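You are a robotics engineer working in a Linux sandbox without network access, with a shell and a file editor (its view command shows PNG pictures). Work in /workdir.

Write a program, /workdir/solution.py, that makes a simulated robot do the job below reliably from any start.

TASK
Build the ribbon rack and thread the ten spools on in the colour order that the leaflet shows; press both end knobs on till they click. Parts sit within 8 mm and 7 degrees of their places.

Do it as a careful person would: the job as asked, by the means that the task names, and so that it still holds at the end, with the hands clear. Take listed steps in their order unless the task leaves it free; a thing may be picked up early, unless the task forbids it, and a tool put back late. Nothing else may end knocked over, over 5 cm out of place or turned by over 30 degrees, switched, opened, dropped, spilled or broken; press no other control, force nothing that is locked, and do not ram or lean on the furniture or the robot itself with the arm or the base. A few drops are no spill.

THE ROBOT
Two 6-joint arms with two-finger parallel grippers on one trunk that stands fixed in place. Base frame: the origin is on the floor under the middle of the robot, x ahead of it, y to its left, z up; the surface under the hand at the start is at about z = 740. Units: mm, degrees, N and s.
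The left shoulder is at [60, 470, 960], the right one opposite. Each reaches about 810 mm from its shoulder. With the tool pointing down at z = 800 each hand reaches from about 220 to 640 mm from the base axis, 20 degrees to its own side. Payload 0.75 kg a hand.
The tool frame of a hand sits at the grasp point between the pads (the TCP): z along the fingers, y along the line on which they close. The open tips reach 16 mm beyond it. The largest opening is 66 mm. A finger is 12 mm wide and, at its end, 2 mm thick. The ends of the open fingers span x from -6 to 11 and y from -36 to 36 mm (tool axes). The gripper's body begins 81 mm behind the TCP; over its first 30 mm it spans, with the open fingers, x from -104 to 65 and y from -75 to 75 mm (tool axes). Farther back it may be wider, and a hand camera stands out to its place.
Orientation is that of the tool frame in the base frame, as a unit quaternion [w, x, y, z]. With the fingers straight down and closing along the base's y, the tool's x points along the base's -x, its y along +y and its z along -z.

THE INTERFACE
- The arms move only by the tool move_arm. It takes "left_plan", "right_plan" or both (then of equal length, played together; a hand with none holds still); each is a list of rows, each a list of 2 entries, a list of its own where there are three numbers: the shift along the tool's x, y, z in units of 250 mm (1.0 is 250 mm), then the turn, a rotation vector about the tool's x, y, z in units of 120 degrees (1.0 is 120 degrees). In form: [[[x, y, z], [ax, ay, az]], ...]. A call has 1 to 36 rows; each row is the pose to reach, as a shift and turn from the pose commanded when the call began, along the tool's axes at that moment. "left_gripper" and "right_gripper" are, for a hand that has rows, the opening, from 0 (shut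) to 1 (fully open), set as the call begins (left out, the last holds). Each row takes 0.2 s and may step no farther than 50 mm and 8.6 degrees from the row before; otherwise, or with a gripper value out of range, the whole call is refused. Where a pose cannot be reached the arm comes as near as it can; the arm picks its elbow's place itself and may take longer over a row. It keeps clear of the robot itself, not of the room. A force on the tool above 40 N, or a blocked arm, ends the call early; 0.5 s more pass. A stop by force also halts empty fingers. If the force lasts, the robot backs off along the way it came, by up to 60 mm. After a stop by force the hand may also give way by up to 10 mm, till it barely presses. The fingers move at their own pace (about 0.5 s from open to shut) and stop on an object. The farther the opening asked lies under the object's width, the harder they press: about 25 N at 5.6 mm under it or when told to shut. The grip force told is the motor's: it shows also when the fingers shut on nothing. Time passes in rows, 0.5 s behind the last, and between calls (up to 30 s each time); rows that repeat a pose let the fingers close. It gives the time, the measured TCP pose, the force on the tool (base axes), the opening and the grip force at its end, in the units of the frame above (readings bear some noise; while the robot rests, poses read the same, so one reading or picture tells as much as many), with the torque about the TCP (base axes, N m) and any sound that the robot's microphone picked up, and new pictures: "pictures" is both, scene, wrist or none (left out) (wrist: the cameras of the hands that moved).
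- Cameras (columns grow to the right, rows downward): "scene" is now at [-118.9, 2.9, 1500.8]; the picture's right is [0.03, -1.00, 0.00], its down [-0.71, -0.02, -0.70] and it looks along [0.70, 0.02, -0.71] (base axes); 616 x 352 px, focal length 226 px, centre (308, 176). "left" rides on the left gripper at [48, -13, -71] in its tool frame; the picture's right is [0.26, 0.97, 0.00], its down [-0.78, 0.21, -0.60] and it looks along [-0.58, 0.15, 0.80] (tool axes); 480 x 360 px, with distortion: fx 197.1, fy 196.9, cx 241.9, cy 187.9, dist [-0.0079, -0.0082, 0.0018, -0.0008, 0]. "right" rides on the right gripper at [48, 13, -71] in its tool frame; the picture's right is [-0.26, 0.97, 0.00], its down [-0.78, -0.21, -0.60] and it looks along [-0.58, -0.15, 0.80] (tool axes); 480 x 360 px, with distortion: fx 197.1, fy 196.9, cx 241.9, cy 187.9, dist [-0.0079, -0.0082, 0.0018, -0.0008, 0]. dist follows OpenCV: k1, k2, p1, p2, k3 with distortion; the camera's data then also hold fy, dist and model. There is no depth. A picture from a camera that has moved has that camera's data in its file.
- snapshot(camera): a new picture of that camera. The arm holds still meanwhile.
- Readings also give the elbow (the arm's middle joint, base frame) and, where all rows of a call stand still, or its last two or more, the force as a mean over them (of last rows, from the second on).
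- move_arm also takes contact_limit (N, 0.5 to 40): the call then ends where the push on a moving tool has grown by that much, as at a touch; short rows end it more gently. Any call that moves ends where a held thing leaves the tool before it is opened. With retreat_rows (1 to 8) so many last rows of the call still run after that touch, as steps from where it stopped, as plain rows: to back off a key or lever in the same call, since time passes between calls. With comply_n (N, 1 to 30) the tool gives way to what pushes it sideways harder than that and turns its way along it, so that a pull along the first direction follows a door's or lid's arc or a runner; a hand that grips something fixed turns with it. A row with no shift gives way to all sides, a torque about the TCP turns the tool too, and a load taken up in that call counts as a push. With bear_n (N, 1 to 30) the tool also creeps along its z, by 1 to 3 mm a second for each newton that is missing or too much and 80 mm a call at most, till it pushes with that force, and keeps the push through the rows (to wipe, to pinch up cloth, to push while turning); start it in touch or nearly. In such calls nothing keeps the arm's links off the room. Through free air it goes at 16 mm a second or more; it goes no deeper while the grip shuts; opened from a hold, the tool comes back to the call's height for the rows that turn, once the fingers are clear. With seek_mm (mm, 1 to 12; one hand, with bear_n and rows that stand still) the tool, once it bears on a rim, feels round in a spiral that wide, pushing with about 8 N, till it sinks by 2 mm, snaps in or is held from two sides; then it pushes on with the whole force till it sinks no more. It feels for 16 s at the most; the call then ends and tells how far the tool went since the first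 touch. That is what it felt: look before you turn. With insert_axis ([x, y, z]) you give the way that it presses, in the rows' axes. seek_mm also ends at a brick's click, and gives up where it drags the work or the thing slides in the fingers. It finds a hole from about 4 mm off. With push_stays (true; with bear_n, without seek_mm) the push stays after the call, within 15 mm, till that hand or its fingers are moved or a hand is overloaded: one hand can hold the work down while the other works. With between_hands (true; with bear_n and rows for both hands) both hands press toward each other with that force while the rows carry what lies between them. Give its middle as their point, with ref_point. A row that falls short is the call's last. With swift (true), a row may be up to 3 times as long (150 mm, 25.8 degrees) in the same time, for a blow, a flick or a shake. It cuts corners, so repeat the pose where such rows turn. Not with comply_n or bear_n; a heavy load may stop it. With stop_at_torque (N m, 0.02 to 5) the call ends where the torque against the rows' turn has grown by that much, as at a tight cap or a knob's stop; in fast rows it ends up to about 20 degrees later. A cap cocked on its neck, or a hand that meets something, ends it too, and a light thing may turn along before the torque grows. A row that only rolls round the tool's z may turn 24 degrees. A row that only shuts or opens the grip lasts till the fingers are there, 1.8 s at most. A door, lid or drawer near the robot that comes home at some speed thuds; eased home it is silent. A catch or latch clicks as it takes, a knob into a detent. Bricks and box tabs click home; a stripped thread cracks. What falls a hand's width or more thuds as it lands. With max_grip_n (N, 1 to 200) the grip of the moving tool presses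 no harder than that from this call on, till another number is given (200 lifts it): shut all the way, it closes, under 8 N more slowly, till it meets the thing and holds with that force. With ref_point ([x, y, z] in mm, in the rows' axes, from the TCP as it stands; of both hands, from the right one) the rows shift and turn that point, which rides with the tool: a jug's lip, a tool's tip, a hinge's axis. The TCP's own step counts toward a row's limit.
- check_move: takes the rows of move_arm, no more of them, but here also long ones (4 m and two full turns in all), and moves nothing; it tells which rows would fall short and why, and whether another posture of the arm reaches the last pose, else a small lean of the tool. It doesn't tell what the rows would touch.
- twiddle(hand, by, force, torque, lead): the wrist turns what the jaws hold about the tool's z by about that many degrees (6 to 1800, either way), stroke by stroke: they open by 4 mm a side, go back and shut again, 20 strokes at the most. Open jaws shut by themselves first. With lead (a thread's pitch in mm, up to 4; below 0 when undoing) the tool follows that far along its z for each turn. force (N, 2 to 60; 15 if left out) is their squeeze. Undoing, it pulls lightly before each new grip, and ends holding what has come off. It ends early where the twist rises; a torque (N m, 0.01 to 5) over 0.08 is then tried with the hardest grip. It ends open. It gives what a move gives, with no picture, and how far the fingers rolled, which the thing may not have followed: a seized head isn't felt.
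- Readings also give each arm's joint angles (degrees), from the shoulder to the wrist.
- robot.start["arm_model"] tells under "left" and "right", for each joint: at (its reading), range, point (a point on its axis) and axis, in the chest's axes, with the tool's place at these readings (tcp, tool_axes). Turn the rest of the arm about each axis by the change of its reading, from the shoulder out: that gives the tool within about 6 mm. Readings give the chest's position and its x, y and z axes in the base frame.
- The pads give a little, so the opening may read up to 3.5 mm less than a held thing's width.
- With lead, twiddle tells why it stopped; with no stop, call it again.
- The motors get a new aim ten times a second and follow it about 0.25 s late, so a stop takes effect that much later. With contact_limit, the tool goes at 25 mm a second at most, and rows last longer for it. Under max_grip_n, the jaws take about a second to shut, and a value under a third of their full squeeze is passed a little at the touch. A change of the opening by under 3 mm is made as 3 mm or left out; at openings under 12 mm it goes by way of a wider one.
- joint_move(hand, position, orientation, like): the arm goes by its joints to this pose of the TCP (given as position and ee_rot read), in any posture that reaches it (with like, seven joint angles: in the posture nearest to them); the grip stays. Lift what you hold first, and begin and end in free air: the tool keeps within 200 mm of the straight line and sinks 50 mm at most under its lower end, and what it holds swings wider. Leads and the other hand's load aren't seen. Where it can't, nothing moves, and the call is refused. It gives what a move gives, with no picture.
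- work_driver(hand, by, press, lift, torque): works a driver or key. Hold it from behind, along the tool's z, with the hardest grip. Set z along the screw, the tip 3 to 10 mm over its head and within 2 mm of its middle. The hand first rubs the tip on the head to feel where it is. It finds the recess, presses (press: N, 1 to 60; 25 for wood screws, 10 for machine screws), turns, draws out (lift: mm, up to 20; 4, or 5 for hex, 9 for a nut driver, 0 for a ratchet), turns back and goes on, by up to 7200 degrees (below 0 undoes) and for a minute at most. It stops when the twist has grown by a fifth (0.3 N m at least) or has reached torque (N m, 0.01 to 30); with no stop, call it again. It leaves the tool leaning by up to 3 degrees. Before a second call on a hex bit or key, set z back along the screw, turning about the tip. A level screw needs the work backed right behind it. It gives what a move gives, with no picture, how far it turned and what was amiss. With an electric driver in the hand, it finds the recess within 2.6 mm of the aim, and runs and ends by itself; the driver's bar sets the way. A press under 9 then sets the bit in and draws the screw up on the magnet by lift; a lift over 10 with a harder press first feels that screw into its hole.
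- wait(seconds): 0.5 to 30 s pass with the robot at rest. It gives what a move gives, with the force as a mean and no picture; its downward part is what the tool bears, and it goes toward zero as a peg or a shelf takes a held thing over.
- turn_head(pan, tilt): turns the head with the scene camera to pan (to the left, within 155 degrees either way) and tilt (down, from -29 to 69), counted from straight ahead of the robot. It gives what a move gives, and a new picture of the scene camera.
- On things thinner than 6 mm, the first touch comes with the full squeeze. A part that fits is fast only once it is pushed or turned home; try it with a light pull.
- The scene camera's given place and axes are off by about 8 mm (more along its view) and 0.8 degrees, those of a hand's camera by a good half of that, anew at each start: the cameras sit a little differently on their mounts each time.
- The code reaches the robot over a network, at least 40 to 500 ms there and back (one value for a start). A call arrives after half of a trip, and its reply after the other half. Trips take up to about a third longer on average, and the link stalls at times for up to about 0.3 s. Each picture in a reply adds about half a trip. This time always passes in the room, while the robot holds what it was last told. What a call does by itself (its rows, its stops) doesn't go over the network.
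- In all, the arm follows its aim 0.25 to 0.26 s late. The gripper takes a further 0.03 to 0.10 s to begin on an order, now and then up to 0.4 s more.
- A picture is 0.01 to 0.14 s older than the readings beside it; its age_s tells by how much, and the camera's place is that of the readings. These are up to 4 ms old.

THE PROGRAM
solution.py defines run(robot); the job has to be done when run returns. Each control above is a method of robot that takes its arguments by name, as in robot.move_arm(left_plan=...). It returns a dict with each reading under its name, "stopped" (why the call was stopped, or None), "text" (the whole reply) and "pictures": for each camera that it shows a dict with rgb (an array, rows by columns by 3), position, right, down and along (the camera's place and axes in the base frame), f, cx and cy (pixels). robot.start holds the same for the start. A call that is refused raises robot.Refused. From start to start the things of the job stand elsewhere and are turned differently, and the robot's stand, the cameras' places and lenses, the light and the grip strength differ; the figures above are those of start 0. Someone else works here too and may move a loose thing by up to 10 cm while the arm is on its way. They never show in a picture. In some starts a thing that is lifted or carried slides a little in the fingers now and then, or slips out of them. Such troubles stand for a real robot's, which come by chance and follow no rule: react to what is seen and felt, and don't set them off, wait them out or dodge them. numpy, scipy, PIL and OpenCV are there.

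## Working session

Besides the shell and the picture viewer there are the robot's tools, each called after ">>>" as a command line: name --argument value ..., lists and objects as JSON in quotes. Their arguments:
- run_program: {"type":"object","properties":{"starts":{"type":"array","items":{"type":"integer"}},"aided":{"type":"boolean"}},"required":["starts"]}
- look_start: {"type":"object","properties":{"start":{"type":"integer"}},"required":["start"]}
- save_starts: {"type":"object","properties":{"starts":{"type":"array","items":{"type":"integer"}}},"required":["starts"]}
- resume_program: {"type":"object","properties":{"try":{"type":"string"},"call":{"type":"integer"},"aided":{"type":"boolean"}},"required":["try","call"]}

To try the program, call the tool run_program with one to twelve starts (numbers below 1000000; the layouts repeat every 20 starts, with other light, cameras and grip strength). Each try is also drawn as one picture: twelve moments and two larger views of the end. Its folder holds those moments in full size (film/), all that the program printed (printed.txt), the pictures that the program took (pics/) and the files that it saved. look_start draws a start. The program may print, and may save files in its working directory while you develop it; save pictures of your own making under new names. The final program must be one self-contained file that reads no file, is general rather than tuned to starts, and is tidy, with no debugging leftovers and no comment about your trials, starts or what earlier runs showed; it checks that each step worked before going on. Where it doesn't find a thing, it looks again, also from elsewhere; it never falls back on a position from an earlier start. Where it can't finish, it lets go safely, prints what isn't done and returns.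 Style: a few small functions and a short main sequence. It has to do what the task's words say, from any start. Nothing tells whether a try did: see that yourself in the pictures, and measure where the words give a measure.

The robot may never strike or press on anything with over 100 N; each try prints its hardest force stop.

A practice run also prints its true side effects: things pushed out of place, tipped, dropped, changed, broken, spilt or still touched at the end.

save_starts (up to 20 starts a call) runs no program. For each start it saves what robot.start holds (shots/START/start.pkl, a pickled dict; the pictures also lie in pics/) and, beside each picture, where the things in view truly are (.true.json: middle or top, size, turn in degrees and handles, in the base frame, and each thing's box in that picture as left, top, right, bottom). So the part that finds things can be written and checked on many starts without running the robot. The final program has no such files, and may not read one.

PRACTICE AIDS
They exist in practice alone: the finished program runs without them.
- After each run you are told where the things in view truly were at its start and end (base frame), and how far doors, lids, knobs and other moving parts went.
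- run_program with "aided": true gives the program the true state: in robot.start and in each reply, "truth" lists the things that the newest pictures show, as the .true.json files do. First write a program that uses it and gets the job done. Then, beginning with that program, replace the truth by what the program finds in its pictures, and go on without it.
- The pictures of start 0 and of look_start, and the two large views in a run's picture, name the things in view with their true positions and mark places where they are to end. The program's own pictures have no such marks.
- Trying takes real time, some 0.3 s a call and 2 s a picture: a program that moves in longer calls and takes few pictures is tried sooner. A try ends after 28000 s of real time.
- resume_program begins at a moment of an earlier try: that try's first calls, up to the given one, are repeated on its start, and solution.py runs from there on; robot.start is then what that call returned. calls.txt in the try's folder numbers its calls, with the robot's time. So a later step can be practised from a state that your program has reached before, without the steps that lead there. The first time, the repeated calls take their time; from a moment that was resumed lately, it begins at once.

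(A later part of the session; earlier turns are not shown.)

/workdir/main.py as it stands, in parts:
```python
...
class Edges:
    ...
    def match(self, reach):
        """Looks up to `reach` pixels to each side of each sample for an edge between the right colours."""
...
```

```bash
cd /workdir && sed -n '850,1160p' runs/047_start2006/log.txt | grep -v "^   \[" | cut -c1-210
```

```text
##### fit_tie time 805.6
== push home far rod
[442] left camera 2.0s kit:273/0.85/0.78 far:35/0.80/0.72
  [442-442] confirm ('far rod', True, array([ 0.  , 21.99,  0.  , -0.  ,  0.  , -0.  ]))
  [441-442] push_home 1.0
== push home near rod
[444] left camera 0.3s kit:647/0.83/0.83 near:42/0.98/0.69
  [444-444] confirm ('near rod', True, array([ 0. , 21.6,  0. ,  0. ,  0. ,  0. ]))
  [442-444] push_home 0.6
== pick tie bar
  choose 1.5s left tool z [ 0.14  0.1  -0.99] x [0.82 0.54 0.17] at [-2.78  0.   11.76]
[446] left camera 0.4s kit:475/0.83/0.83 tie:107/0.83/0.86
  [446-446] confirm ('tie bar', True, array([ 65.42, 177.36,  15.96,   0.16,   0.06,  33.4 ]))
[447] left camera 0.3s kit:136/0.86/0.82 tie:94/0.94/0.87
  [446-450] shut_on ('left', 'tie bar', 7.3, array([ 0.14,  0.1 , -0.98]))
[451] left camera 0.4s kit:219/0.89/0.85 tie:60/0.97/0.79
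    held [-0.4 -0.1 12.6] [  0.06 -57.3    0.  ] base [-0.1 -0.4 -0. ] upr [0.1 1.2]
[452] left camera 0.5s kit:419/0.95/0.83 tie:60/0.95/0.73
    held [-0.2 -0.1 12.7] [  0.06 -57.3   -0.23] base [-0.1 -0.3  0. ] upr [0.1 1.2]
  advance to 13: at 12.5 [-0.3  1.2] tilt [-0.1 -0.   0.1] F [ 14.7 -13.7  -3.6] 
[453] left camera 0.5s kit:399/0.94/0.84 tie:61/0.93/0.70 green:20/0.70/0.21!
    held [-0.2 -0.  12.7] [  0.   -57.3   -0.34] base [-0.  -0.3  0. ] upr [0.1 1.2]
  advance to 8: at 8.2 [-0.5 -0.8] tilt [-0.1  0.2  0.3] F [ 14.7 -13.6  -3.2] 
[454] left camera 0.3s kit:382/0.92/0.84 tie:64/0.94/0.70 green:19/0.74/0.19!
    held [-0.2 -0.  12.7] [ -0.06 -57.3   -0.4 ] base [-0.  -0.3  0. ] upr [0.1 1.2]
  advance to 5: at 5.5 [-0.8 -0.5] tilt [-0.   0.2 -0.2] F [ 13.4 -13.4  -3. ] 
  advance to 2: at 0.9 [ 0.4 -1.1] tilt [-0.1  0.2 -0. ] F [ 14.2 -12.6  -2.6] 
  advance to -2: at -1.3 [ 0.3 -0.6] tilt [-0.1  0.2 -0.1] F [ 13.4 -12.5  -3.1] 
  advance to -5: at -3.1 [-0.9 -0.4] tilt [ 0.1  0.3 -0.1] F [ 13.5 -12.2  -2.6] 
  advance to -9: at -6.6 [-1.2 -0.6] tilt [0.  0.3 0. ] F [ 13.3 -12.7  -2.1] 
  advance to -12: at -10.9 [-0.8 -0.3] tilt [0.  0.3 0.4] F [ 13.9 -11.5  -4. ] 
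[461] left camera 5.0s kit:336/0.90/0.87 tie:59/0.95/0.71 yellow:21/0.57/0.19!
    held [-0.1 -0.  12.8] [ -0.11 -57.3   -0.46] base [-0.4 -0.6  0.2] upr [0.1 1.1]
  advance to -18: at -16.8 [-1.1 -0.5] tilt [ 0.1 -0.1 -0.2] F [ 8.6 -9.2 -4. ] 
  advance to -12: at -13.9 [ 1.8 -0.3] tilt [ 0.2  0.1 -0.1] F [-10.7  10.7   0.9] 
  [463-465] borne True
  [465-466] feed 8: left 2.0
[467] left camera 2.6s kit:317/0.86/0.87 tie:34/0.85/0.73 yellow:20/0.70/0.21!
    held [-0.1  0.  12.8] [ -0.17 -57.3   -0.52] base [-0.8 -0.9  0.3] upr [0.1 1.4]
  [466-467] threaded_depth (np.float64(17.2), [np.float64(1.9), np.float64(4.7)], [np.float64(0.3), np.float64(7.0)])
[470] left camera 0.7s kit:496/0.93/0.85 tie:41/0.95/0.84
  [470-470] confirm ('tie bar', True, array([  -0.18, -131.87,   65.98,   -1.55,   -0.08,    0.61]))
## checkpoint step470 call 470
##### fit_knob far rod time 879.1
== push home far rod
[472] left camera 0.5s kit:536/0.86/0.84 far:41/0.88/0.60
  [472-472] confirm ('far rod', True, array([ 0.  , 21.92,  0.  , -0.  ,  0.  ,  0.  ]))
  [470-472] push_home 0.9
== pick far knob
  choose 1.8s left tool z [-0.    0.25 -0.97] x [-0.    0.97  0.25] at [ 0.   -6.62 13.52]
[474] left camera 0.4s kit:657/0.87/0.89 far:39/0.82/0.80
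  [474-474] confirm ('far knob', True, array([-150.37,  109.37,   11.72,   -0.59,    0.  ,    0.21]))
[475] left camera 0.3s kit:274/0.74/0.87 far:32/0.78/0.77
  [474-480] shut_on ('left', 'far knob', 22.8, array([-0.01,  0.25, -0.97]))
[481] left camera 0.9s kit:363/0.82/0.88 far:40/0.62/0.49
    held [ 2.8  0.2 14. ] [55.41  0.34 14.67] base [-0.2 -0.3  0. ] upr [0.1 1.1]
[482] left camera 0.9s kit:151/0.97/0.85 far:40/0.65/0.48
    held [ 3.   0.2 13.9] [55.47  0.46 14.44] base [-0.2 -0.2  0. ] upr [0.1 1.1]
  advance to 13: at 11.4 [ 0.1 -0.9] tilt [0.  0.2 0.4] F [ 12.4 -16.1  -5.2] 
[483] left camera 0.9s kit:151/0.98/0.83 far:41/0.63/0.50
    held [ 3.1  0.2 13.7] [55.52  0.46 14.21] base [-0.2 -0.3  0. ] upr [0.1 1.1]
  advance to 8: at 6.2 [0.2 0.2] tilt [0.2 0.1 0.4] F [ 11.4 -14.6  -5.2] 
[484] left camera 0.8s kit:150/0.98/0.82 far:41/0.68/0.47
    held [ 3.2  0.2 13.6] [55.52  0.46 14.21] base [-0.2 -0.3  0. ] upr [0.1 1.1]
  advance to 5: at 3.5 [-0.1 -0.6] tilt [-0.1  0.1  0.4] F [ 11.5 -14.5  -5.9] 
  advance to 2: at 0.6 [-0.3 -0.8] tilt [-0.2  0.2  0.2] F [ 11.8 -14.4  -4.5] 
  advance to -2: at -1.1 [-0.9 -0.4] tilt [-0.1  0.2 -0. ] F [ 11.4 -13.6  -5.2] 
  advance to -6: at -2.4 [-1.7  0.2] tilt [-0.3  0.1 -0.2] F [ 11.3 -15.2  -5.5] 
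  advance to -9: at -4.0 [-2.2  1.6] tilt [-0.1 -0.3 -0.6] F [ 11.9 -16.2  -4.9] BLOCKED
== feel
  advance to -10: at -4.1 [-2.2  1.6] tilt [-0.3 -0.3 -0.6] F [  9.4 -12.1  -5.4] BLOCKED
  advance to -10: at -4.2 [-1.9  2. ] tilt [-0.5 -0.1 -0.5] F [ 5.8 -8.5 -4.3] BLOCKED
  advance to -10: at -10.8 [ 1.  -1.9] tilt [ 0.2 -0.1 -0. ] F [ 10.2 -12.9  -4.2] 
  [489-492] feel [ 1.08  0.05 -1.45]
[493] left camera 3.3s kit:156/0.94/0.71 far:19/0.68/0.44 black:56/0.21/0.49!
    held [ 2.5  0.2 13.8] [55.52  0.4  14.27] base [-0.7 -0.6  0. ] upr [0.1 1.3]
  advance to -15: at -14.5 [-0.5 -1. ] tilt [-0.2  0.1 -0. ] F [ 11.9 -13.2  -5.8] 
  advance to -9: at -12.6 [ 0.9 -2.2] tilt [0.  0.2 0.4] F [-8.1 10.7  2.8] 
  [495-497] borne True
  [497-497] feed 1: left 1.5
[498] left camera 3.5s kit:156/0.95/0.69 far:11/1.00/-1.00?
    held [ 2.4  0.2 14. ] [55.58  0.4  14.04] base [-0.3 -0.4 -0.2] upr [0.  1.4]
  [497-498] threaded_depth (np.float64(9.8), [np.float64(5.1)], [np.float64(7.0)])
[501] left camera 4.2s kit:271/0.92/0.86 far:50/0.66/0.71
  [501-501] confirm ('far knob', True, array([   0.08, -169.61,   -1.26,    0.13,   -0.  ,   -0.48]))
## checkpoint step501 call 501
##### press_knob far rod far knob time 954.0
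[503] right camera 0.4s kit:220/0.88/0.84 far:37/0.95/0.76
  [503-503] confirm ('far knob', True, array([  -0.59, -169.59,   -0.54,    0.62,   -0.  ,    0.1 ]))
[504] right camera 0.4s kit:117/0.86/0.81 far:36/0.86/0.77
  [503-507] shut_on ('right', 'far knob', 22.8, array([ 0.37,  0.84, -0.39]))
[508] left camera 0.6s kit:207/0.90/0.78 far:33/0.73/0.70
  [508-508] confirm ('far rod', True, array([-0.  , 24.74,  0.  ,  0.  , -0.  ,  0.  ]))
[509] left camera 0.8s kit:144/0.86/0.78 far:31/0.87/0.66
  [508-515] shut_on ('left', 'far rod', 22.4, array([-0.07, -0.74, -0.67]))
  [516] together F [-0.1  5.   0.3] at [-0.1  0.2 -0.1] F [ -9.9 -13.2   6.4] at [-0.2  0.9  2.4]
  [517] together F [-6.3  3.6 -0.6] at [-0.4  0.6 -0.3] F [ 7.1  0.7 -2.7] at [0.1 1.2 2.8]
  [518] move_arm {} stopped in row 6 (left hand): the arm was blocked; the commanded pose is now the measured one :: stopped in row 6 (left hand): the arm was blocked; the commanded pose is now the measured one
  [518] together F [-4.6  0.1 -0.2] at [-0.2  0.5 -0.2] F [ 4.1  3.7 -2. ] at [-0.4  1.3  1.7]
  [519] move_arm {} stopped in row 6 (left hand): the arm was blocked; the commanded pose is now the measured one :: stopped in row 6 (left hand): the arm was blocked; the commanded pose is now the measured one
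  [519] together F [-3.7 -0.9 -0.3] at [-0.3  0.3  0.3] F [-2.  -1.   0.5] at [-0.8  0.9  1. ]
  [520] move_arm {} stopped in row 6 (left hand): the arm was blocked; the commanded pose is now the measured one :: stopped in row 6 (left hand): the arm was blocked; the commanded pose is now the measured one
  [520] together F [-4.3 -1.3  0.5] at [-0.4  0.   1.2] F [-6.5 -5.3  3. ] at [-2.   1.8  3.4]
  [521] move_arm {} stopped in row 6 (left hand): the arm was blocked; the commanded pose is now the measured one :: stopped in row 6 (left hand): the arm was blocked; the commanded pose is now the measured one
  [521] together F [-5.4 -0.9  1. ] at [-0.5  0.2  1.7] F [-8.4 -6.9  3.7] at [-2.5  2.6  6.6]
  [522] together F [ 7.   0.8 -6.5] at [0.6 1.2 1.3] F [-4.3 -4.2 -0.5] at [ 0.9  3.7 12.4]
  [515-522] squeeze False
[525] left camera 2.9s kit:189/0.77/0.79 far:35/0.66/0.65
[528] right camera 0.7s kit:235/0.89/0.81 far:0/0.00/-1.00?
!! [528] FAILURE in fit_knob: the far knob did not click @ ['fit_knob']
== recover False
== look over
[532] left camera 0.8s kit:1083/0.92/0.82 far:31/0.39/0.64?
[533] left camera 0.7s kit:851/0.88/0.84 far:14/0.79/-1.00?
## checkpoint step533 call 533
##### fit_knob far rod time 1035.3
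[534] left camera 0.7s kit:853/0.88/0.84 far:31/0.65/0.78
  [533-534] confirm ('far knob', True, array([   0.75, -170.47,   -1.64,   -0.37,   -0.  ,   -0.41]))
## checkpoint step534 call 534
##### press_knob far rod far knob time 1037.1
[537] right camera 0.6s kit:246/0.87/0.83 far:36/0.89/0.76
  [537-537] confirm ('far knob', True, array([   0.72, -170.47,   -1.64,   -0.55,   -0.  ,   -0.68]))
[538] right camera 0.6s kit:166/0.79/0.80 far:33/0.91/0.75
  [537-547] shut_on ('right', 'far knob', 22.4, array([ 0.38,  0.82, -0.44]))
[548] left camera 0.7s kit:183/0.85/0.76 far:35/0.66/0.70
  [548-548] confirm ('far rod', True, array([ 0.  , 24.54,  0.  ,  0.  , -0.  , -0.  ]))
[549] left camera 0.6s kit:133/0.89/0.78 far:33/0.67/0.67
  [548-555] shut_on ('left', 'far rod', 22.8, array([-0.01, -0.75, -0.67]))
  [556] together F [ 1.6  5.1 -3.4] at [-0.2  1.3 -0.7] F [ 1.8 -4.6  1. ] at [0.5 2.1 5.7]
  [557] together F [-5.6  4.5 -2.6] at [-0.3  0.9 -0.4] F [-3.  -7.3  2. ] at [-0.1  1.6  4. ]
  [558] move_arm {} stopped in row 6 (left hand): the arm was blocked; the commanded pose is now the measured one :: stopped in row 6 (left hand): the arm was blocked; the commanded pose is now the measured one
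  [558] together F [-2.1 -0.2 -0.7] at [-0.4  0.3 -0. ] F [-1.5 -1.3  0.9] at [-1.2  1.3  1.3]
  [559] move_arm {} stopped in row 6 (left hand): the arm was blocked; the commanded pose is now the measured one :: stopped in row 6 (left hand): the arm was blocked; the commanded pose is now the measured one
  [559] together F [-4.4 -0.7 -0.9] at [-0.3  0.1  0.2] F [-3.7 -2.9  1.3] at [-2.   1.3  0.8]
  [560] move_arm {} stopped in row 6 (left hand): the arm was blocked; the commanded pose is now the measured one :: stopped in row 6 (left hand): the arm was blocked; the commanded pose is now the measured one
  [560] together F [-5.6  0.8 -0.3] at [-0.7  0.1  0.2] F [-8.2 -5.7  3.5] at [-2.6  1.   1.3]
  [561] move_arm {} stopped in row 6 (left hand): the arm was blocked; the commanded pose is now the measured one :: heard: snap | stopped in row 6 (left hand): the arm was blocked; the commanded pose is now th
  [561] together F [-3.2 -1.  -0.5] at [-1.3 -0.4  0.1] F [ 3.6  3.6 -2. ] at [-3.   3.7  6.9]
  [562] together F [-8.9 -0.4 -0.6] at [-1.3 -0.8  0.1] F [-8.4 -3.5  5.8] at [-2.6  3.3  6.7]
  [555-562] squeeze True
[565] left camera 4.3s kit:186/0.83/0.75 far:35/0.66/0.67
[568] right camera 0.6s kit:204/0.86/0.83 far:0/0.00/-1.00?
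== push home far rod
[571] left camera 0.4s kit:551/0.82/0.85 far:41/0.85/0.59 orange:18/0.11/0.39!
  [571-571] confirm ('far rod', True, array([-0.  , 23.38,  0.  , -0.  , -0.  , -0.  ]))
  [574-578] feed 6: left 3.1
[583] left camera 0.6s kit:566/0.86/0.85 far:41/0.90/0.59
  [568-583] push_home 0.6
## checkpoint step583 call 583
##### fit_knob near rod time 1140.3
== push home near rod
[584] left camera 0.5s kit:657/0.85/0.85 near:42/0.90/0.71
  [584-584] confirm ('near rod', True, array([ 0.  , 21.86,  0.  ,  0.  , -0.  ,  0.  ]))
  [583-584] push_home 0.9
== pick near knob
  choose 3.1s left tool z [-0.    0.26 -0.97] x [-0.01 -0.97 -0.26] at [-0.   -6.11 11.59]
[585] left camera 0.3s kit:324/0.94/0.91 near:35/0.74/0.70
  [585-585] confirm ('near knob', True, array([-150.3 ,  172.5 ,   11.93,    0.07,   -0.  ,   -0.2 ]))
[586] left camera 0.3s kit:196/0.92/0.92 near:37/0.78/0.71
  [585-590] shut_on ('left', 'near knob', 22.4, array([-0.  ,  0.26, -0.96]))
[591] left camera 0.3s kit:224/0.90/0.92 near:19/1.00/0.52
    held [-3.   0.1 12.3] [-55.29   0.4   15.01] base [-0.8 -0.3  0.2] upr [0.  1.3]
[592] left camera 0.8s kit:218/0.91/0.91 near:19/0.95/0.53 orange:18/0.28/0.12! yellow:16/0.50/0.22! green:31/0.42/0.22!
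    held [-3.   0.1 12.3] [-55.29   0.4   15.01] base [-0.8 -0.2  0.1] upr [0.  1.3]
  advance to 13: at 10.9 [ 3.5 -3. ] tilt [0.9 0.  0.2] F [ 13.6 -17.5  -2.1] 
[593] left camera 0.8s kit:195/0.88/0.91 near:19/0.84/0.52 orange:19/0.37/0.21! green:36/0.44/0.17!
    held [-3.   0.1 12.4] [-55.29   0.4   15.07] base [-0.9 -0.3  0.1] upr [0.  1.3]
  advance to 8: at 7.8 [ 1.9 -1.7] tilt [ 0.6 -0.2 -0. ] F [ 12.6 -15.5  -2.9] 
[594] left camera 0.9s kit:203/0.86/0.91 near:19/1.00/0.52 orange:21/0.48/0.17! green:32/0.50/0.21!
    held [-3.1  0.1 12.4] [-55.29   0.46  15.13] base [-0.8 -0.3  0.1] upr [0.  1.3]
  advance to 5: at 4.6 [ 2.  -1.3] tilt [ 0.6 -0.3  0. ] F [ 11.  -13.8  -3.1] 
  advance to 2: at 0.5 [2.5 0.4] tilt [ 0.5 -0.2  0.1] F [ 11.5 -15.6  -2.9] 
  advance to -2: at -0.9 [1.3 1.3] tilt [-0.2 -0.4  0.2] F [ 12.1 -15.7  -2.3] 
  advance to -6: at -1.7 [0.4 1.9] tilt [-0.5 -0.5 -0. ] F [ 12.3 -16.1  -3.8] 
  advance to -9: at -3.0 [-1.4  3.2] tilt [-0.8 -0.5 -0.4] F [ 11.4 -16.6  -3.3] BLOCKED
== feel
  advance to -9: at -7.7 [-0.5  2.4] tilt [-0.5 -0.   0.1] F [ 10.6 -15.   -2.5] 
  [599-600] feel [ 0.   -0.04  1.22]
[601] left camera 6.2s kit:241/0.78/0.90 near:17/0.88/0.54 orange:23/0.30/0.08! yellow:18/0.39/0.25! green:34/0.29/0.14! teal:24/0.12/0.28!
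    held [-3.1  0.1 12.5] [-55.24   0.4   15.18] base [-1.5  0.6  0.3] upr [0.  0.3]
  advance to -15: at -13.3 [-0.2  0.9] tilt [-0.3  0.  -0.2] F [ 10.5 -14.5  -3.5] 
  advance to -9: at -9.9 [ 1.9 -3.6] tilt [0.4 0.2 0.2] F [-10.   11.4   1.7] 
  [603-605] borne False
  advance to 20: at 19.2 [ 2.3 -3.2] tilt [0.6 0.2 0.2] F [-10.9  14.1   1.2] 
[606] left camera 1.4s kit:220/0.92/0.91 far:29/0.28/0.62! near:19/1.00/0.54 orange:15/0.67/0.12! green:24/0.58/0.22!
    held [-3.2  0.1 12.6] [-55.24   0.46  15.24] base [-1.5  0.5  0.4] upr [0.  0.4]
!! [606] FAILURE in fit_knob: the near knob missed the rod @ ['fit_knob', 'thread', 'withdraw']
== recover False
== look over
[610] left camera 0.9s kit:748/0.96/0.83 near:17/0.82/0.65
    held [-3.   0.1 12.5] [-55.18   0.46  15.36] base [-0.8 -0.4  0.3] upr [0.  0.7]
[611] left camera 0.7s kit:507/0.84/0.88 near:16/1.00/0.56
    held [-3.3  0.1 12.6] [-55.24   0.46  15.3 ] base [-0.8 -0.4  0.2] upr [0.  0.8]
## checkpoint step611 call 611
```

```bash
cd /workdir && cat tile.py | head -20; python tile.py view/a.png 0.62 3 runs/047_start2006/ov/{470,533,534,592,601,606}.jpg
```

```text
import cv2,sys,numpy as np
# usage: tile.py out scale cols [-r] files...
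out=sys.argv[1]; sc=float(sys.argv[2]); cols=int(sys.argv[3]); fs=sys.argv[4:]
rot=False
if fs[0]=='-r': rot=True; fs=fs[1:]
ims=[]
for f in fs:
    im=cv2.imread(f)
    if rot: im=cv2.rotate(im,cv2.ROTATE_180)
    im=cv2.resize(im,None,fx=sc,fy=sc,interpolation=cv2.INTER_CUBIC if sc>1 else cv2.INTER_AREA)
    cv2.putText(im,f.split('/')[-1][:-4],(3,14),0,0.5,(0,255,255),1)
    ims.append(im)
h=max(i.shape[0] for i in ims); w=max(i.shape[1] for i in ims)
rows=(len(ims)+cols-1)//cols
o=np.zeros((rows*h,cols*w,3),np.uint8)
for k,im in enumerate(ims):
    o[k//cols*h:k//cols*h+im.shape[0],k%cols*w:k%cols*w+im.shape[1]]=im
cv2.imwrite(out,o)
```

View /workdir/view/a.png

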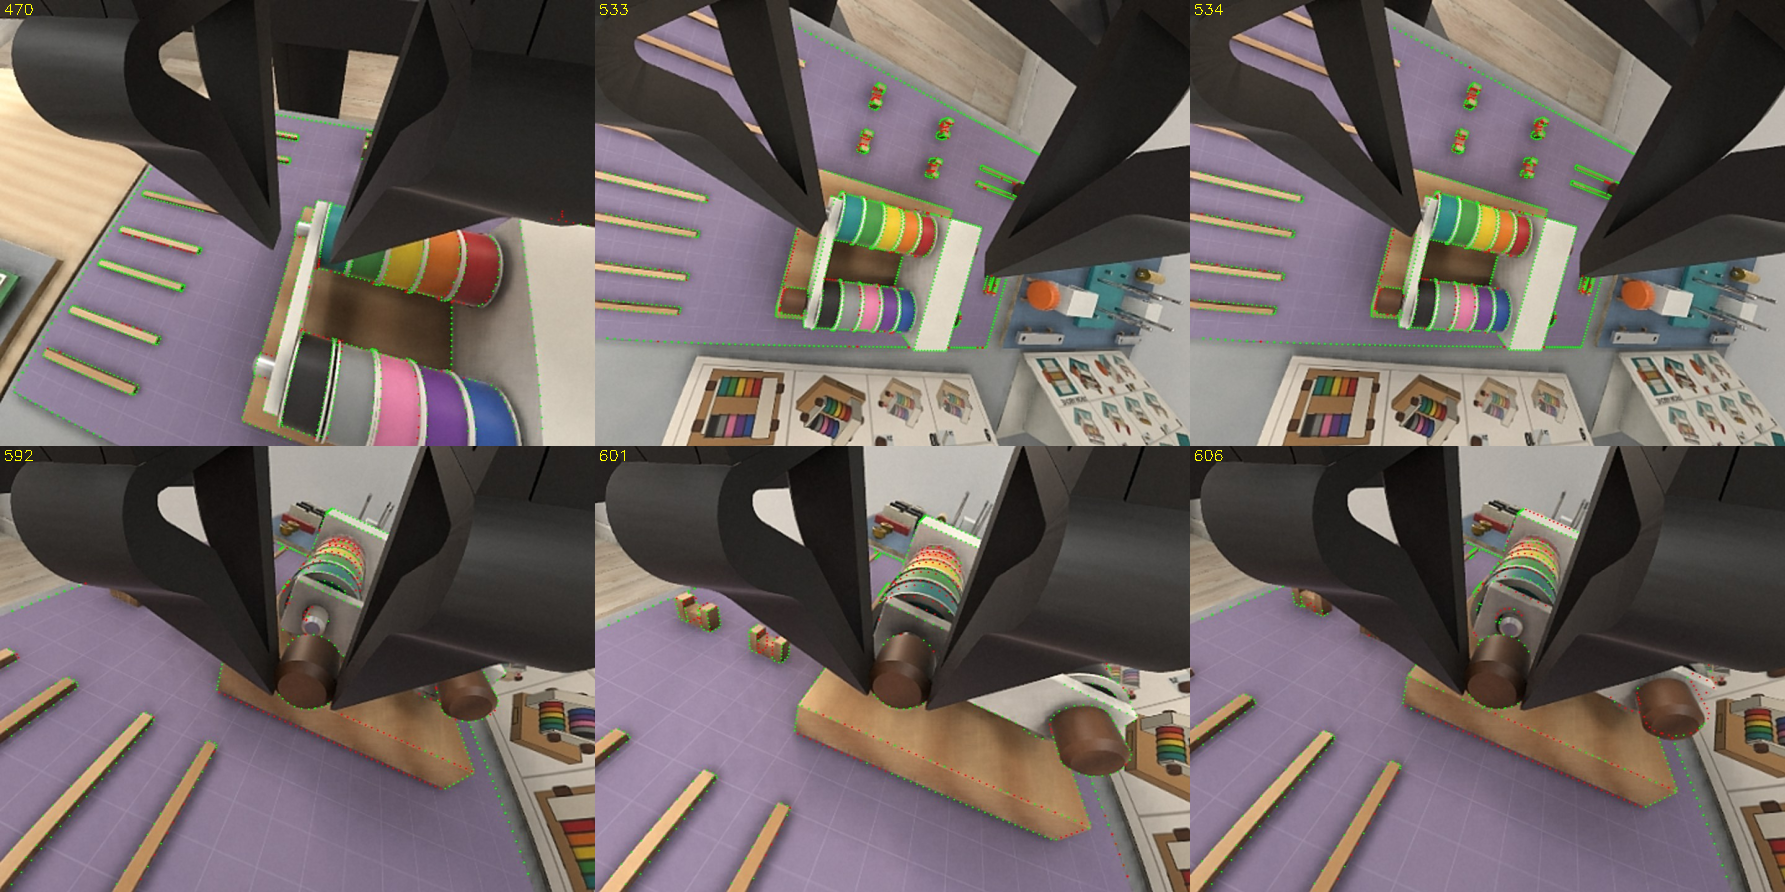

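```bash
cd /workdir && sed -n '1235,1440p' runs/047_start2006/log.txt | grep -v "^   \[" | grep -v "^\[.*camera\|^##" | cut -c1-120 | sed 's/ F \[.*\]//' | awk 'NR<=120'
```

```text
  advance to 8: at 11.0 [3.6 4.9] tilt [-0.5 -0.7 -0.1] 
    held [-3.5  0.3 14.3] [-55.29   1.03  14.9 ] base [-1.1  0.2  0.3] upr [0.  1.3]
  advance to 5: at 8.0 [3.  4.7] tilt [-0.5 -0.6 -0.1] 
  advance to 2: at 3.9 [0.5 3.5] tilt [-0.5 -0.3  0.1] 
  advance to -2: at -1.1 [2.3 3.2] tilt [-0.4 -0.4  0.3] 
  advance to -6: at -2.8 [0.7 3.2] tilt [-0.5 -0.4 -0.1] 
  advance to -9: at -4.2 [0.7 3. ] tilt [-0.6 -0.5 -0.3] BLOCKED
== feel
  advance to -10: at -9.7 [-0.1  3.6] tilt [-0.3 -0.2 -0. ] 
  [666-667] feel [ 0.   -0.05  1.22]
    held [-3.6  0.3 14.5] [-55.35   1.09  14.9 ] base [-1.7  0.6  0.4] upr [0.  1.3]
  advance to -15: at -12.9 [0.3 2.4] tilt [-0.3 -0.3 -0.2] 
  advance to -9: at -8.3 [1.1 3.5] tilt [-0.3 -0.1  0.4] 
  [670-672] borne True
  [672-673] feed 5: left 1.6
    held [-3.7  0.3 14.6] [-55.35   1.15  14.84] base [-1.5  0.1  0.4] upr [0.  1.1]
  [673-674] threaded_depth (np.float64(10.2), [np.float64(4.4)], [np.float64(7.0)])
!! [680] FAILURE in confirm: the near knob is not where it should be @ ['confirm']
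== recover True
== find near knob
  [684-684] locate (array([ -44.46, -186.86,   12.39,  -89.99,    6.27,   -6.37]), np.float64(0.74))
  [688-688] locate (array([ -43.97, -186.74,   12.4 ,  -77.63,  -53.69,   54.06]), np.float64(0.73))
  [682-689] find [ -44.65 -185.17   11.95  -77.12  -52.18   55.43]
== push home near rod
  [691-691] confirm ('near rod', True, array([-0.  , 28.74,  0.  ,  0.  ,  0.  ,  0.  ]))
  [697-699] feed 12: left 3.0
  [689-704] push_home 0.3
== pick near knob
  choose 2.5s right tool z [ 0.04  0.7  -0.72] x [0.1  0.71 0.7 ] at [ -9.56 -12.9   -2.56]
  [706-706] confirm ('near knob', True, array([ -44.23, -185.19,   10.16,  -75.73,  -50.3 ,   56.87]))
  [706-710] shut_on ('right', 'near knob', 22.8, array([ 0.01,  0.7 , -0.71]))
    held [-2.1  0.  15.2] [-40.63   0.29  40.4 ] base [-1.1 -0.2  0.1] upr [0.1 1.3]
    held [-1.6  0.  15.8] [-34.32   0.11  45.9 ] base [-1.1 -0.2  0.1] upr [0.1 1.3]
  advance to 13: at 11.5 [-6.4 -2.3] tilt [-0.6  0.   0.8] 
    held [-1.3  0.1 15.8] [-33.64   0.17  46.41] base [-1.1 -0.2  0.1] upr [0.1 1.3]
  advance to 8: at 6.5 [-2.7 -0.7] tilt [-0.2  0.2  0.1] 
    held [-1.2  0.1 15.4] [-33.64   0.17  46.36] base [-1.1 -0.2  0.1] upr [0.1 1.3]
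  advance to 5: at 5.9 [-0.1 -0.7] tilt [ 0.   0.2 -0.1] 
  advance to 2: at 4.6 [ 3.4 -2.3] tilt [-0.2 -0.5 -0.2] 
  advance to -2: at 0.3 [ 0.7 -0.8] tilt [-0.4 -0.2 -0.2] 
  advance to -6: at -0.5 [ 2.8 -1.8] tilt [-0.5 -0.5 -0.1] BLOCKED
== feel
  advance to -7: at -3.7 [4.3 0.9] tilt [-0.3 -0.2 -0.1] 
  advance to -7: at -4.5 [ 4.7 -1.2] tilt [ 0.   0.3 -0.4] 
  [719-721] feel [ 1.44 -0.    0.48]
  advance to -9: at -4.5 [ 4.  -2.6] tilt [-0.6 -0.2 -0.2] BLOCKED
== feel
  advance to -11: at -7.5 [ 4.8 -0. ] tilt [-0.4 -0.2 -0.3] 
  advance to -11: at -8.9 [5.4 1.4] tilt [ 0.   0.  -0.6] 
  [722-724] feel [ 1.44 -0.    0.48]
    held [-1.1  0.1 15.2] [-33.92   0.23  46.18] base [-1.2 -0.2  0.3] upr [0.1 1.3]
  advance to -15: at -10.0 [ 5.6 -2.1] tilt [-0.4 -0.2 -0.4] BLOCKED
  advance to -9: at -9.2 [-1.9 -0.7] tilt [-0.   0.2  0.1] 
  [727-729] borne False
  advance to 20: at 16.0 [-5.1  0.9] tilt [0.1 0.2 0.3] 
    held [-0.9  0.2 14.7] [-34.21   0.52  45.95] base [-1.1 -0.2  0.3] upr [0.1 1.3]
!! [730] FAILURE in fit_knob: the near knob missed the rod @ ['fit_knob', 'thread', 'withdraw']
== recover False
== look over
    held [-0.9  0.2 14.7] [-34.21   0.52  45.95] base [-1.1  0.4  0.2] upr [0.1 1.1]
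    held [-0.9  0.2 14.7] [-34.21   0.52  45.95] base [-1.2  0.3  0.2] upr [0.1 1. ]
== push home near rod
    held [-0.9  0.2 14.7] [-34.21   0.52  45.95] base [-1.2  0.3  0.2] upr [0.1 1.1]
  [736-736] confirm ('near rod', True, array([ 0.  , 31.82,  0.  , -0.  ,  0.  ,  0.  ]))
  [739-741] feed 15: left 3.7
    held [-0.9  0.2 14.7] [-34.21   0.52  45.95] base [-1.1 -0.1  0.1] upr [0.1 1.2]
  [735-746] push_home 0.4
    held [-0.9  0.2 14.5] [-34.04   0.63  46.07] base [-1.  -0.1  0.2] upr [0.1 1.2]
  advance to 13: at 13.7 [ 0.9 -0.4] tilt [-0.4 -0.3 -0.1] 
    held [-0.9  0.2 14.5] [-33.81   0.8   46.24] base [-1.  -0.1  0.2] upr [0.1 1.2]
  advance to 8: at 8.0 [-1.3 -0.9] tilt [-0.3 -0.1  0.2] 
    held [-0.8  0.2 14.6] [-33.52   1.09  46.47] base [-1.  -0.1  0.2] upr [0.1 1.2]
  advance to 5: at 6.0 [1.5 0.4] tilt [-0.   0.1 -0.4] 
  advance to 2: at 1.9 [ 0.5 -1.3] tilt [-0.3 -0.4  0.1] 
  advance to -2: at 0.8 [ 2.7 -2.1] tilt [-0.4 -0.1  0.1] 
  advance to -6: at -0.9 [ 6.2 -0.8] tilt [-0.1 -0.1 -0.7] BLOCKED
== feel
  advance to -7: at -3.3 [ 3.5 -0.9] tilt [-0.3 -0.2 -0.3] 
  advance to -7: at -4.9 [ 3.3 -0.4] tilt [-0.2 -0.4 -0.1] 
  [754-756] feel [ 1.44 -0.01  0.48]
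  advance to -9: at -5.8 [ 3.7 -0.3] tilt [-0.2 -0.2 -0. ] 
    held [-0.8  0.2 14.8] [-33.92   1.03  46.18] base [-0.9 -0.4  0.1] upr [0.1 0.8]
  advance to -15: at -10.9 [ 4.7 -0.1] tilt [-0.4 -0.2 -0.5] BLOCKED
  advance to -9: at -9.7 [-2.3 -0.1] tilt [-0.1  0.   0.2] 
  [760-762] borne False
  advance to 20: at 13.0 [-7.1  0.7] tilt [0.1 0.2 0.9] 
    held [-0.6  0.2 13.9] [-33.98   1.15  46.13] base [-0.9 -0.3  0.1] upr [0.1 0.9]
!! [763] FAILURE in fit_knob: the near knob missed the rod @ ['fit_knob', 'thread', 'withdraw']
== recover True
```

```bash
cd /workdir && ls runs/047_start2006/ov | sed -n '/65[0-9]/,/770/p' | tr '\n' ' '; cat crop.py | head -20
```

```text
658.jpg 659.jpg 660.jpg 661.jpg 668.jpg 674.jpg 677.jpg 678.jpg 679.jpg 680.jpg 683.jpg 684.jpg 685.jpg 687.jpg 688.jpg 689.jpg 691.jpg 704.jpg 706.jpg 707.jpg 711.jpg 713.jpg 714.jpg 715.jpg 725.jpg 730.jpg 734.jpg 735.jpg 736.jpg 746.jpg 748.jpg 749.jpg 750.jpg 758.jpg 763.jpg 773.jpg 789.jpg 791.jpg 792.jpg 799.jpg 801.jpg 802.jpg 803.jpg 814.jpg 819.jpg 823.jpg 824.jpg 825.jpg 839.jpg 841.jpg 842.jpg 843.jpg 853.jpg 858.jpg 867.jpg 877.jpg 885.jpg 886.jpg 888.jpg 897.jpg 899.jpg 900.jpg 910.jpg 912.jpg 913.jpg 914.jpg 927.jpg 928.jpg 929.jpg 930.jpg 941.jpg import cv2,sys,numpy as np
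# crop.py out x0 y0 w h scale cols files
out=sys.argv[1]; x,y,w,h=map(int,sys.argv[2:6]); sc=float(sys.argv[6]); cols=int(sys.argv[7]); ims=[]
for f in sys.argv[8:]:
    im=cv2.imread(f)
    if im.shape[1]==480: im=cv2.resize(cv2.rotate(im,cv2.ROTATE_180),None,fx=2,fy=2,interpolation=cv2.INTER_CUBIC)
    im=cv2.resize(im[y:y+h,x:x+w],None,fx=sc,fy=sc,interpolation=cv2.INTER_CUBIC); cv2.putText(im,f.split('/')[-1][:-4],(3,14),0,0.5,(0,255,255),1); ims.append(im)
while len(ims)%cols: ims.append(ims[0]*0)
cv2.imwrite(out,np.vstack([np.hstack(ims[k:k+cols]) for k in range(0,len(ims),cols)]))
```

```bash
cd /workdir && python crop.py view/a.png 330 130 330 330 1.5 3 runs/047_start2006/ov/{594,661,715,750,803,843}.jpg
```

```text
(no output)
```

View /workdir/view/a.png

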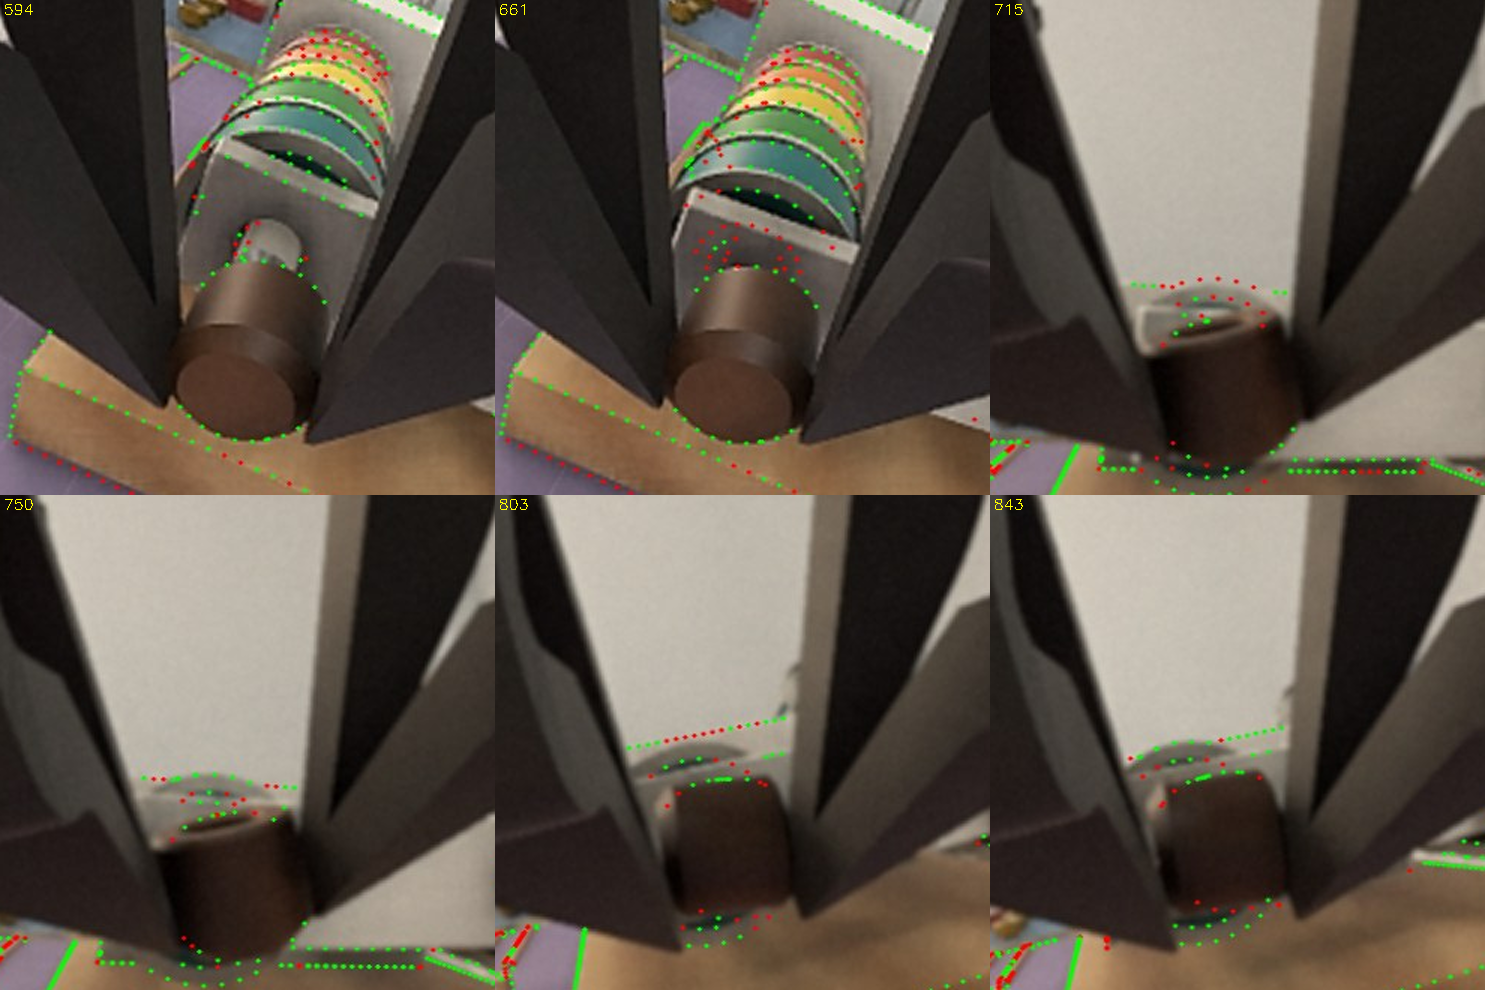

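```bash
cd /workdir && cat > t64.py <<'E'
import re, glob, sys, numpy as np
np.set_printoptions(suppress=True, precision=1, linewidth=200)
rows = []
for f in sorted(glob.glob('runs/0[34][7]_*/log.txt') + [g for a in sys.argv[1:] for g in glob.glob(f'runs/{a}*/log.txt')]):
    step = None; seq = None; side = ''
    for line in open(f):
        if line.startswith('#####'): step = line.split()[1]
        m = re.match(r'   \[\d+\] ([lr]) n', line)
        if m: side = m[1]
        m = re.match(r'  advance to (-?\d+): at (\S+) \[\s*(\S+)\s+(\S+?)\s*\]', line)
        if m:
            to, at, a, b = map(float, m.groups())
            if to == 13: seq = dict(run=f[5:18], step=step, steps=[], feel=0, side=side, done=False); rows.append(seq)
            if seq and not seq['done']: seq['steps'].append((to, at, a, b, 'BLOCKED' in line))
        if line.startswith('== feel') and seq: seq['feel'] += 1; seq['done'] = True
for kind in ('fit_upright', 'fit_rod', 'fit_spool', 'fit_tie', 'fit_knob'):
    R = [r for r in rows if r['step'] == kind]
    pre = np.array([[s for s in r['steps'] if s[0] > 0 and s[0] < 14][-1][2:4] for r in R])
    e = lambda r, k: np.array([s[2:4] for s in r['steps'] if s[0] <= 13][k])
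    print(kind, len(R), 'feels', sum(r['feel'] > 0 for r in R), 'rms by step', *[np.sqrt(np.mean([e(r, k) ** 2 for r in R], 0)) for k in range(4)], 'mean last', pre.mean(0))
    if kind in ('fit_rod', 'fit_knob'):
        for r in R: print('   ', r['run'], r['side'], 'FEEL' if r['feel'] else '    ', *[f'{s[1]:.0f}:({s[2]:.1f},{s[3]:.1f})' for s in r['steps'][2:6]])
E
python t64.py
```

```text
fit_upright 10 feels 4 rms by step [2.1 2. ] [1.4 2. ] [1.  1.1] [1.1 1. ] mean last [-0.3  0.4]
fit_rod 22 feels 11 rms by step [1.4 1.5] [0.8 1.1] [0.8 1. ] [1. 1.] mean last [ 0.  -0.4]
    037_start1005 l      6:(-0.8,1.2) 3:(-0.7,-2.9) 0:(-1.4,-2.0) -4:(0.3,0.1)
    037_start1005 l      5:(-1.1,-0.6) 2:(0.7,-0.3) -0:(-0.5,-0.1) -3:(0.7,0.1)
    037_start1009 l      5:(1.2,-0.0) 3:(0.7,-1.1) 1:(-0.8,-0.5) -1:(-0.2,-0.7)
    037_start1009 l      5:(-1.2,0.1) 2:(-1.0,-0.8) -1:(0.1,0.0) -2:(1.1,-0.5)
    037_start1015 l      6:(0.5,-1.1) 2:(-0.3,-0.7) 0:(-0.7,-0.3) -2:(0.8,-0.1)
    037_start1015 l      6:(0.3,0.6) 3:(-1.5,0.1) -1:(-0.9,-0.7) -3:(0.3,0.0)
    037_start1017 l      6:(-0.1,0.4) 2:(-1.1,-0.1) -1:(-1.1,-0.9) -2:(-1.0,-1.3)
    037_start1017 l      4:(-0.4,-0.6) 2:(0.3,-0.1) -0:(0.2,0.4) -2:(-0.7,0.5)
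    047_start2005 l      6:(-0.5,-1.0) 2:(-0.7,0.1) -0:(-0.2,1.0) -2:(0.7,-0.6)
    047_start2005 l FEEL 5:(-1.3,-1.7) 3:(-0.2,0.4) -0:(1.5,0.7) -1:(1.0,-0.5)
    047_start2005 l FEEL 5:(0.6,-0.2) 2:(0.7,0.2) 1:(1.0,0.1) 1:(1.3,-0.4)
    047_start2005 l FEEL 5:(-0.7,0.1) 3:(0.3,0.1) 0:(0.6,0.2) 1:(0.6,-0.5)
    047_start2005 l FEEL 5:(0.1,0.2) 3:(1.4,0.9) 3:(0.6,0.8) 3:(1.1,-0.6)
    047_start2005 l FEEL 6:(0.1,-0.9) 2:(-1.3,-1.2) 2:(-0.8,-0.3) 2:(-0.4,-0.1)
    047_start2006 l FEEL 4:(1.1,2.0) 3:(0.5,-0.6) 0:(-1.9,-3.8) -2:(1.6,-0.1)
    047_start2006 l      5:(0.5,0.2) 3:(-0.8,-0.8) -0:(-0.9,-1.1) -2:(0.2,-1.3)
    047_start2009 l FEEL 4:(-0.9,-1.2) 2:(1.4,-1.3) -0:(0.5,-0.7) -0:(0.8,-0.6)
    047_start2009 l FEEL 5:(-0.7,-0.1) 2:(-1.2,-0.9) -0:(0.5,-0.6) -0:(1.5,-1.2)
    047_start2009 l FEEL 5:(-0.4,-1.3) 2:(1.0,1.8) 2:(0.5,-0.5) 2:(1.0,-1.7)
    047_start2014 l FEEL 6:(-1.3,-2.2) 4:(0.1,-1.1) 2:(0.6,-0.8) -1:(1.0,-1.2)
    047_start2014 l FEEL 5:(-0.1,-0.7) 3:(0.8,0.3) -0:(1.1,0.3) -1:(1.5,0.8)
    047_start2014 l      6:(0.3,-0.7) 4:(1.9,-1.0) 0:(1.5,0.2) 0:(1.7,0.2)
fit_spool 80 feels 0 rms by step [1.  1.8] [0.8 1.2] [0.7 1. ] [0.7 0.7] mean last [-0.3 -0.5]
fit_tie 8 feels 1 rms by step [1.6 2.1] [1.1 1.2] [0.8 0.9] [0.8 0.6] mean last [-0.4 -0.2]
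fit_knob 23 feels 14 rms by step [2.5 2.1] [1.6 2.5] [1.1 1.4] [1.3 1.4] mean last [ 0.4 -0.1]
    037_start1005 l      4:(0.2,-1.1) 2:(-0.3,-0.6) -2:(-1.2,-0.3) -6:(-0.3,-0.5)
    037_start1005 l      4:(-1.2,-0.7) 2:(0.1,-0.9) -1:(-0.6,-0.5) -3:(-1.5,-0.2)
    037_start1009 r FEEL 6:(0.1,0.1) 2:(-1.8,-0.7) -2:(0.3,0.2) -2:(1.5,-1.1)
    037_start1009 l      5:(0.7,0.8) -0:(2.3,1.6) -2:(-0.3,1.7) -2:(-1.9,3.2)
    037_start1015 l FEEL 5:(-0.2,-0.3) 0:(0.8,-0.4) -2:(-0.8,-0.1) -2:(-1.1,0.0)
    037_start1015 l      4:(0.1,-0.1) 1:(-0.1,0.1) -2:(-0.4,-0.0) -4:(-0.6,-0.2)
    037_start1017 r      4:(-0.2,1.2) 2:(0.5,0.5) -1:(0.4,-1.3) -4:(-0.3,-0.4)
    037_start1017 l FEEL 3:(2.2,1.2) 1:(1.9,1.8) 0:(-0.1,2.9) -1:(-1.4,4.7)
    037_start1017 r      5:(-0.2,0.2) 2:(0.4,0.9) -0:(0.4,0.4) -2:(0.9,-1.4)
    047_start2005 l FEEL 5:(-0.7,-1.6) 1:(-0.0,-0.4) -1:(-0.8,-1.0) -2:(-1.4,0.1)
    047_start2005 l      4:(1.2,0.8) 1:(0.5,0.6) -2:(-1.4,0.4) -4:(-2.7,0.2)
    047_start2006 l FEEL 4:(-0.1,-0.6) 1:(-0.3,-0.8) -1:(-0.9,-0.4) -2:(-1.7,0.2)
    047_start2006 l FEEL 5:(2.0,-1.3) 0:(2.5,0.4) -1:(1.3,1.3) -2:(0.4,1.9)
    047_start2006 l FEEL 8:(3.0,4.7) 4:(0.5,3.5) -1:(2.3,3.2) -3:(0.7,3.2)
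    047_start2006 r FEEL 6:(-0.1,-0.7) 5:(3.4,-2.3) 0:(0.7,-0.8) -0:(2.8,-1.8)
    047_start2006 r FEEL 6:(1.5,0.4) 2:(0.5,-1.3) 1:(2.7,-2.1) -1:(6.2,-0.8)
    047_start2006 r FEEL 6:(0.7,-0.2) 2:(1.1,-0.2) 0:(1.7,-1.6) -1:(3.1,-1.4)
    047_start2006 r FEEL 6:(-0.8,-0.7) 2:(-1.7,0.4) -1:(1.3,-0.3) -1:(3.3,-2.3)
    047_start2009 r      5:(0.1,-1.3) 3:(0.0,-0.6) -1:(0.1,0.1) -5:(-0.5,-0.8)
    047_start2009 l FEEL 5:(-0.6,-1.5) 1:(-0.1,-0.4) -1:(-0.7,-1.1) -2:(-1.5,-1.2)
    047_start2014 r FEEL 4:(0.1,-2.2) 3:(-1.3,-4.0) -1:(2.9,1.9) -1:(4.7,0.9)
    047_start2014 r FEEL 4:(0.3,-1.5) 2:(0.1,-0.2) 0:(-0.3,-2.3) -1:(0.5,-0.5)
    047_start2014 l      5:(-0.1,1.1) 2:(-0.2,0.4) -1:(-0.5,0.1) -3:(-1.2,-0.5)
```

```bash
cd /workdir && python crop.py view/a.png 340 170 280 280 1.4 4 runs/047_start2006/ov/{684,685,687,688,689,706,707,711}.jpg; sed -n '1276,1292p' runs/047_start2006/log.txt | grep camera | cut -c1-150; grep -h "shut_on\|grasp" runs/0[34]7_*/log.txt | sed "s/.*shut_on ('[a-z]*', '[a-z]* \([a-z]*\)', \([0-9.]*\).*/\1 \2/; s/.*shut_on ('[a-z]*', 'upright', \([0-9.]*\).*/upright \1/" | grep -v "\[" | sort | uniq -c | awk '{printf "%s %s x%s; ", $2, $3, $1}'
```

```text
[683] left camera 1.3s kit:1118/0.91/0.82
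[684] left camera 0.7s kit:1055/0.88/0.84
[685] left camera 1.0s kit:608/0.93/0.87 near:35/0.71/0.58
[687] left camera 0.5s kit:723/0.89/0.80 near:37/0.38/0.53?
[688] left camera 0.5s kit:873/0.86/0.84 near:26/0.58/0.54
[689] left camera 0.6s kit:858/0.93/0.81 near:35/0.66/0.70
bar 6.8 x1; bar 7.0 x1; bar 7.1 x1; bar 7.3 x2; knob 20.1 x4; knob 22.2 x1; knob 22.4 x7; knob 22.6 x6; knob 22.8 x3; knob 22.9 x3; knob 23.0 x1; rod 10.2 x1; rod 10.8 x2; rod 10.9 x1; rod 22.4 x2; rod 22.6 x3; rod 22.8 x2; rod 22.9 x1; rod 8.7 x1; rod 9.0 x1; rod 9.2 x1; rod 9.8 x1; spool 45.2 x4; spool 45.3 x7; spool 45.4 x11; spool 45.5 x6; spool 45.6 x2; spool 45.9 x2; spool 46.2 x1; spool 46.7 x2; spool 46.8 x1; spool 46.9 x4; upright 41.8 x1; upright 41.9 x2; upright 42.3 x1; 
```

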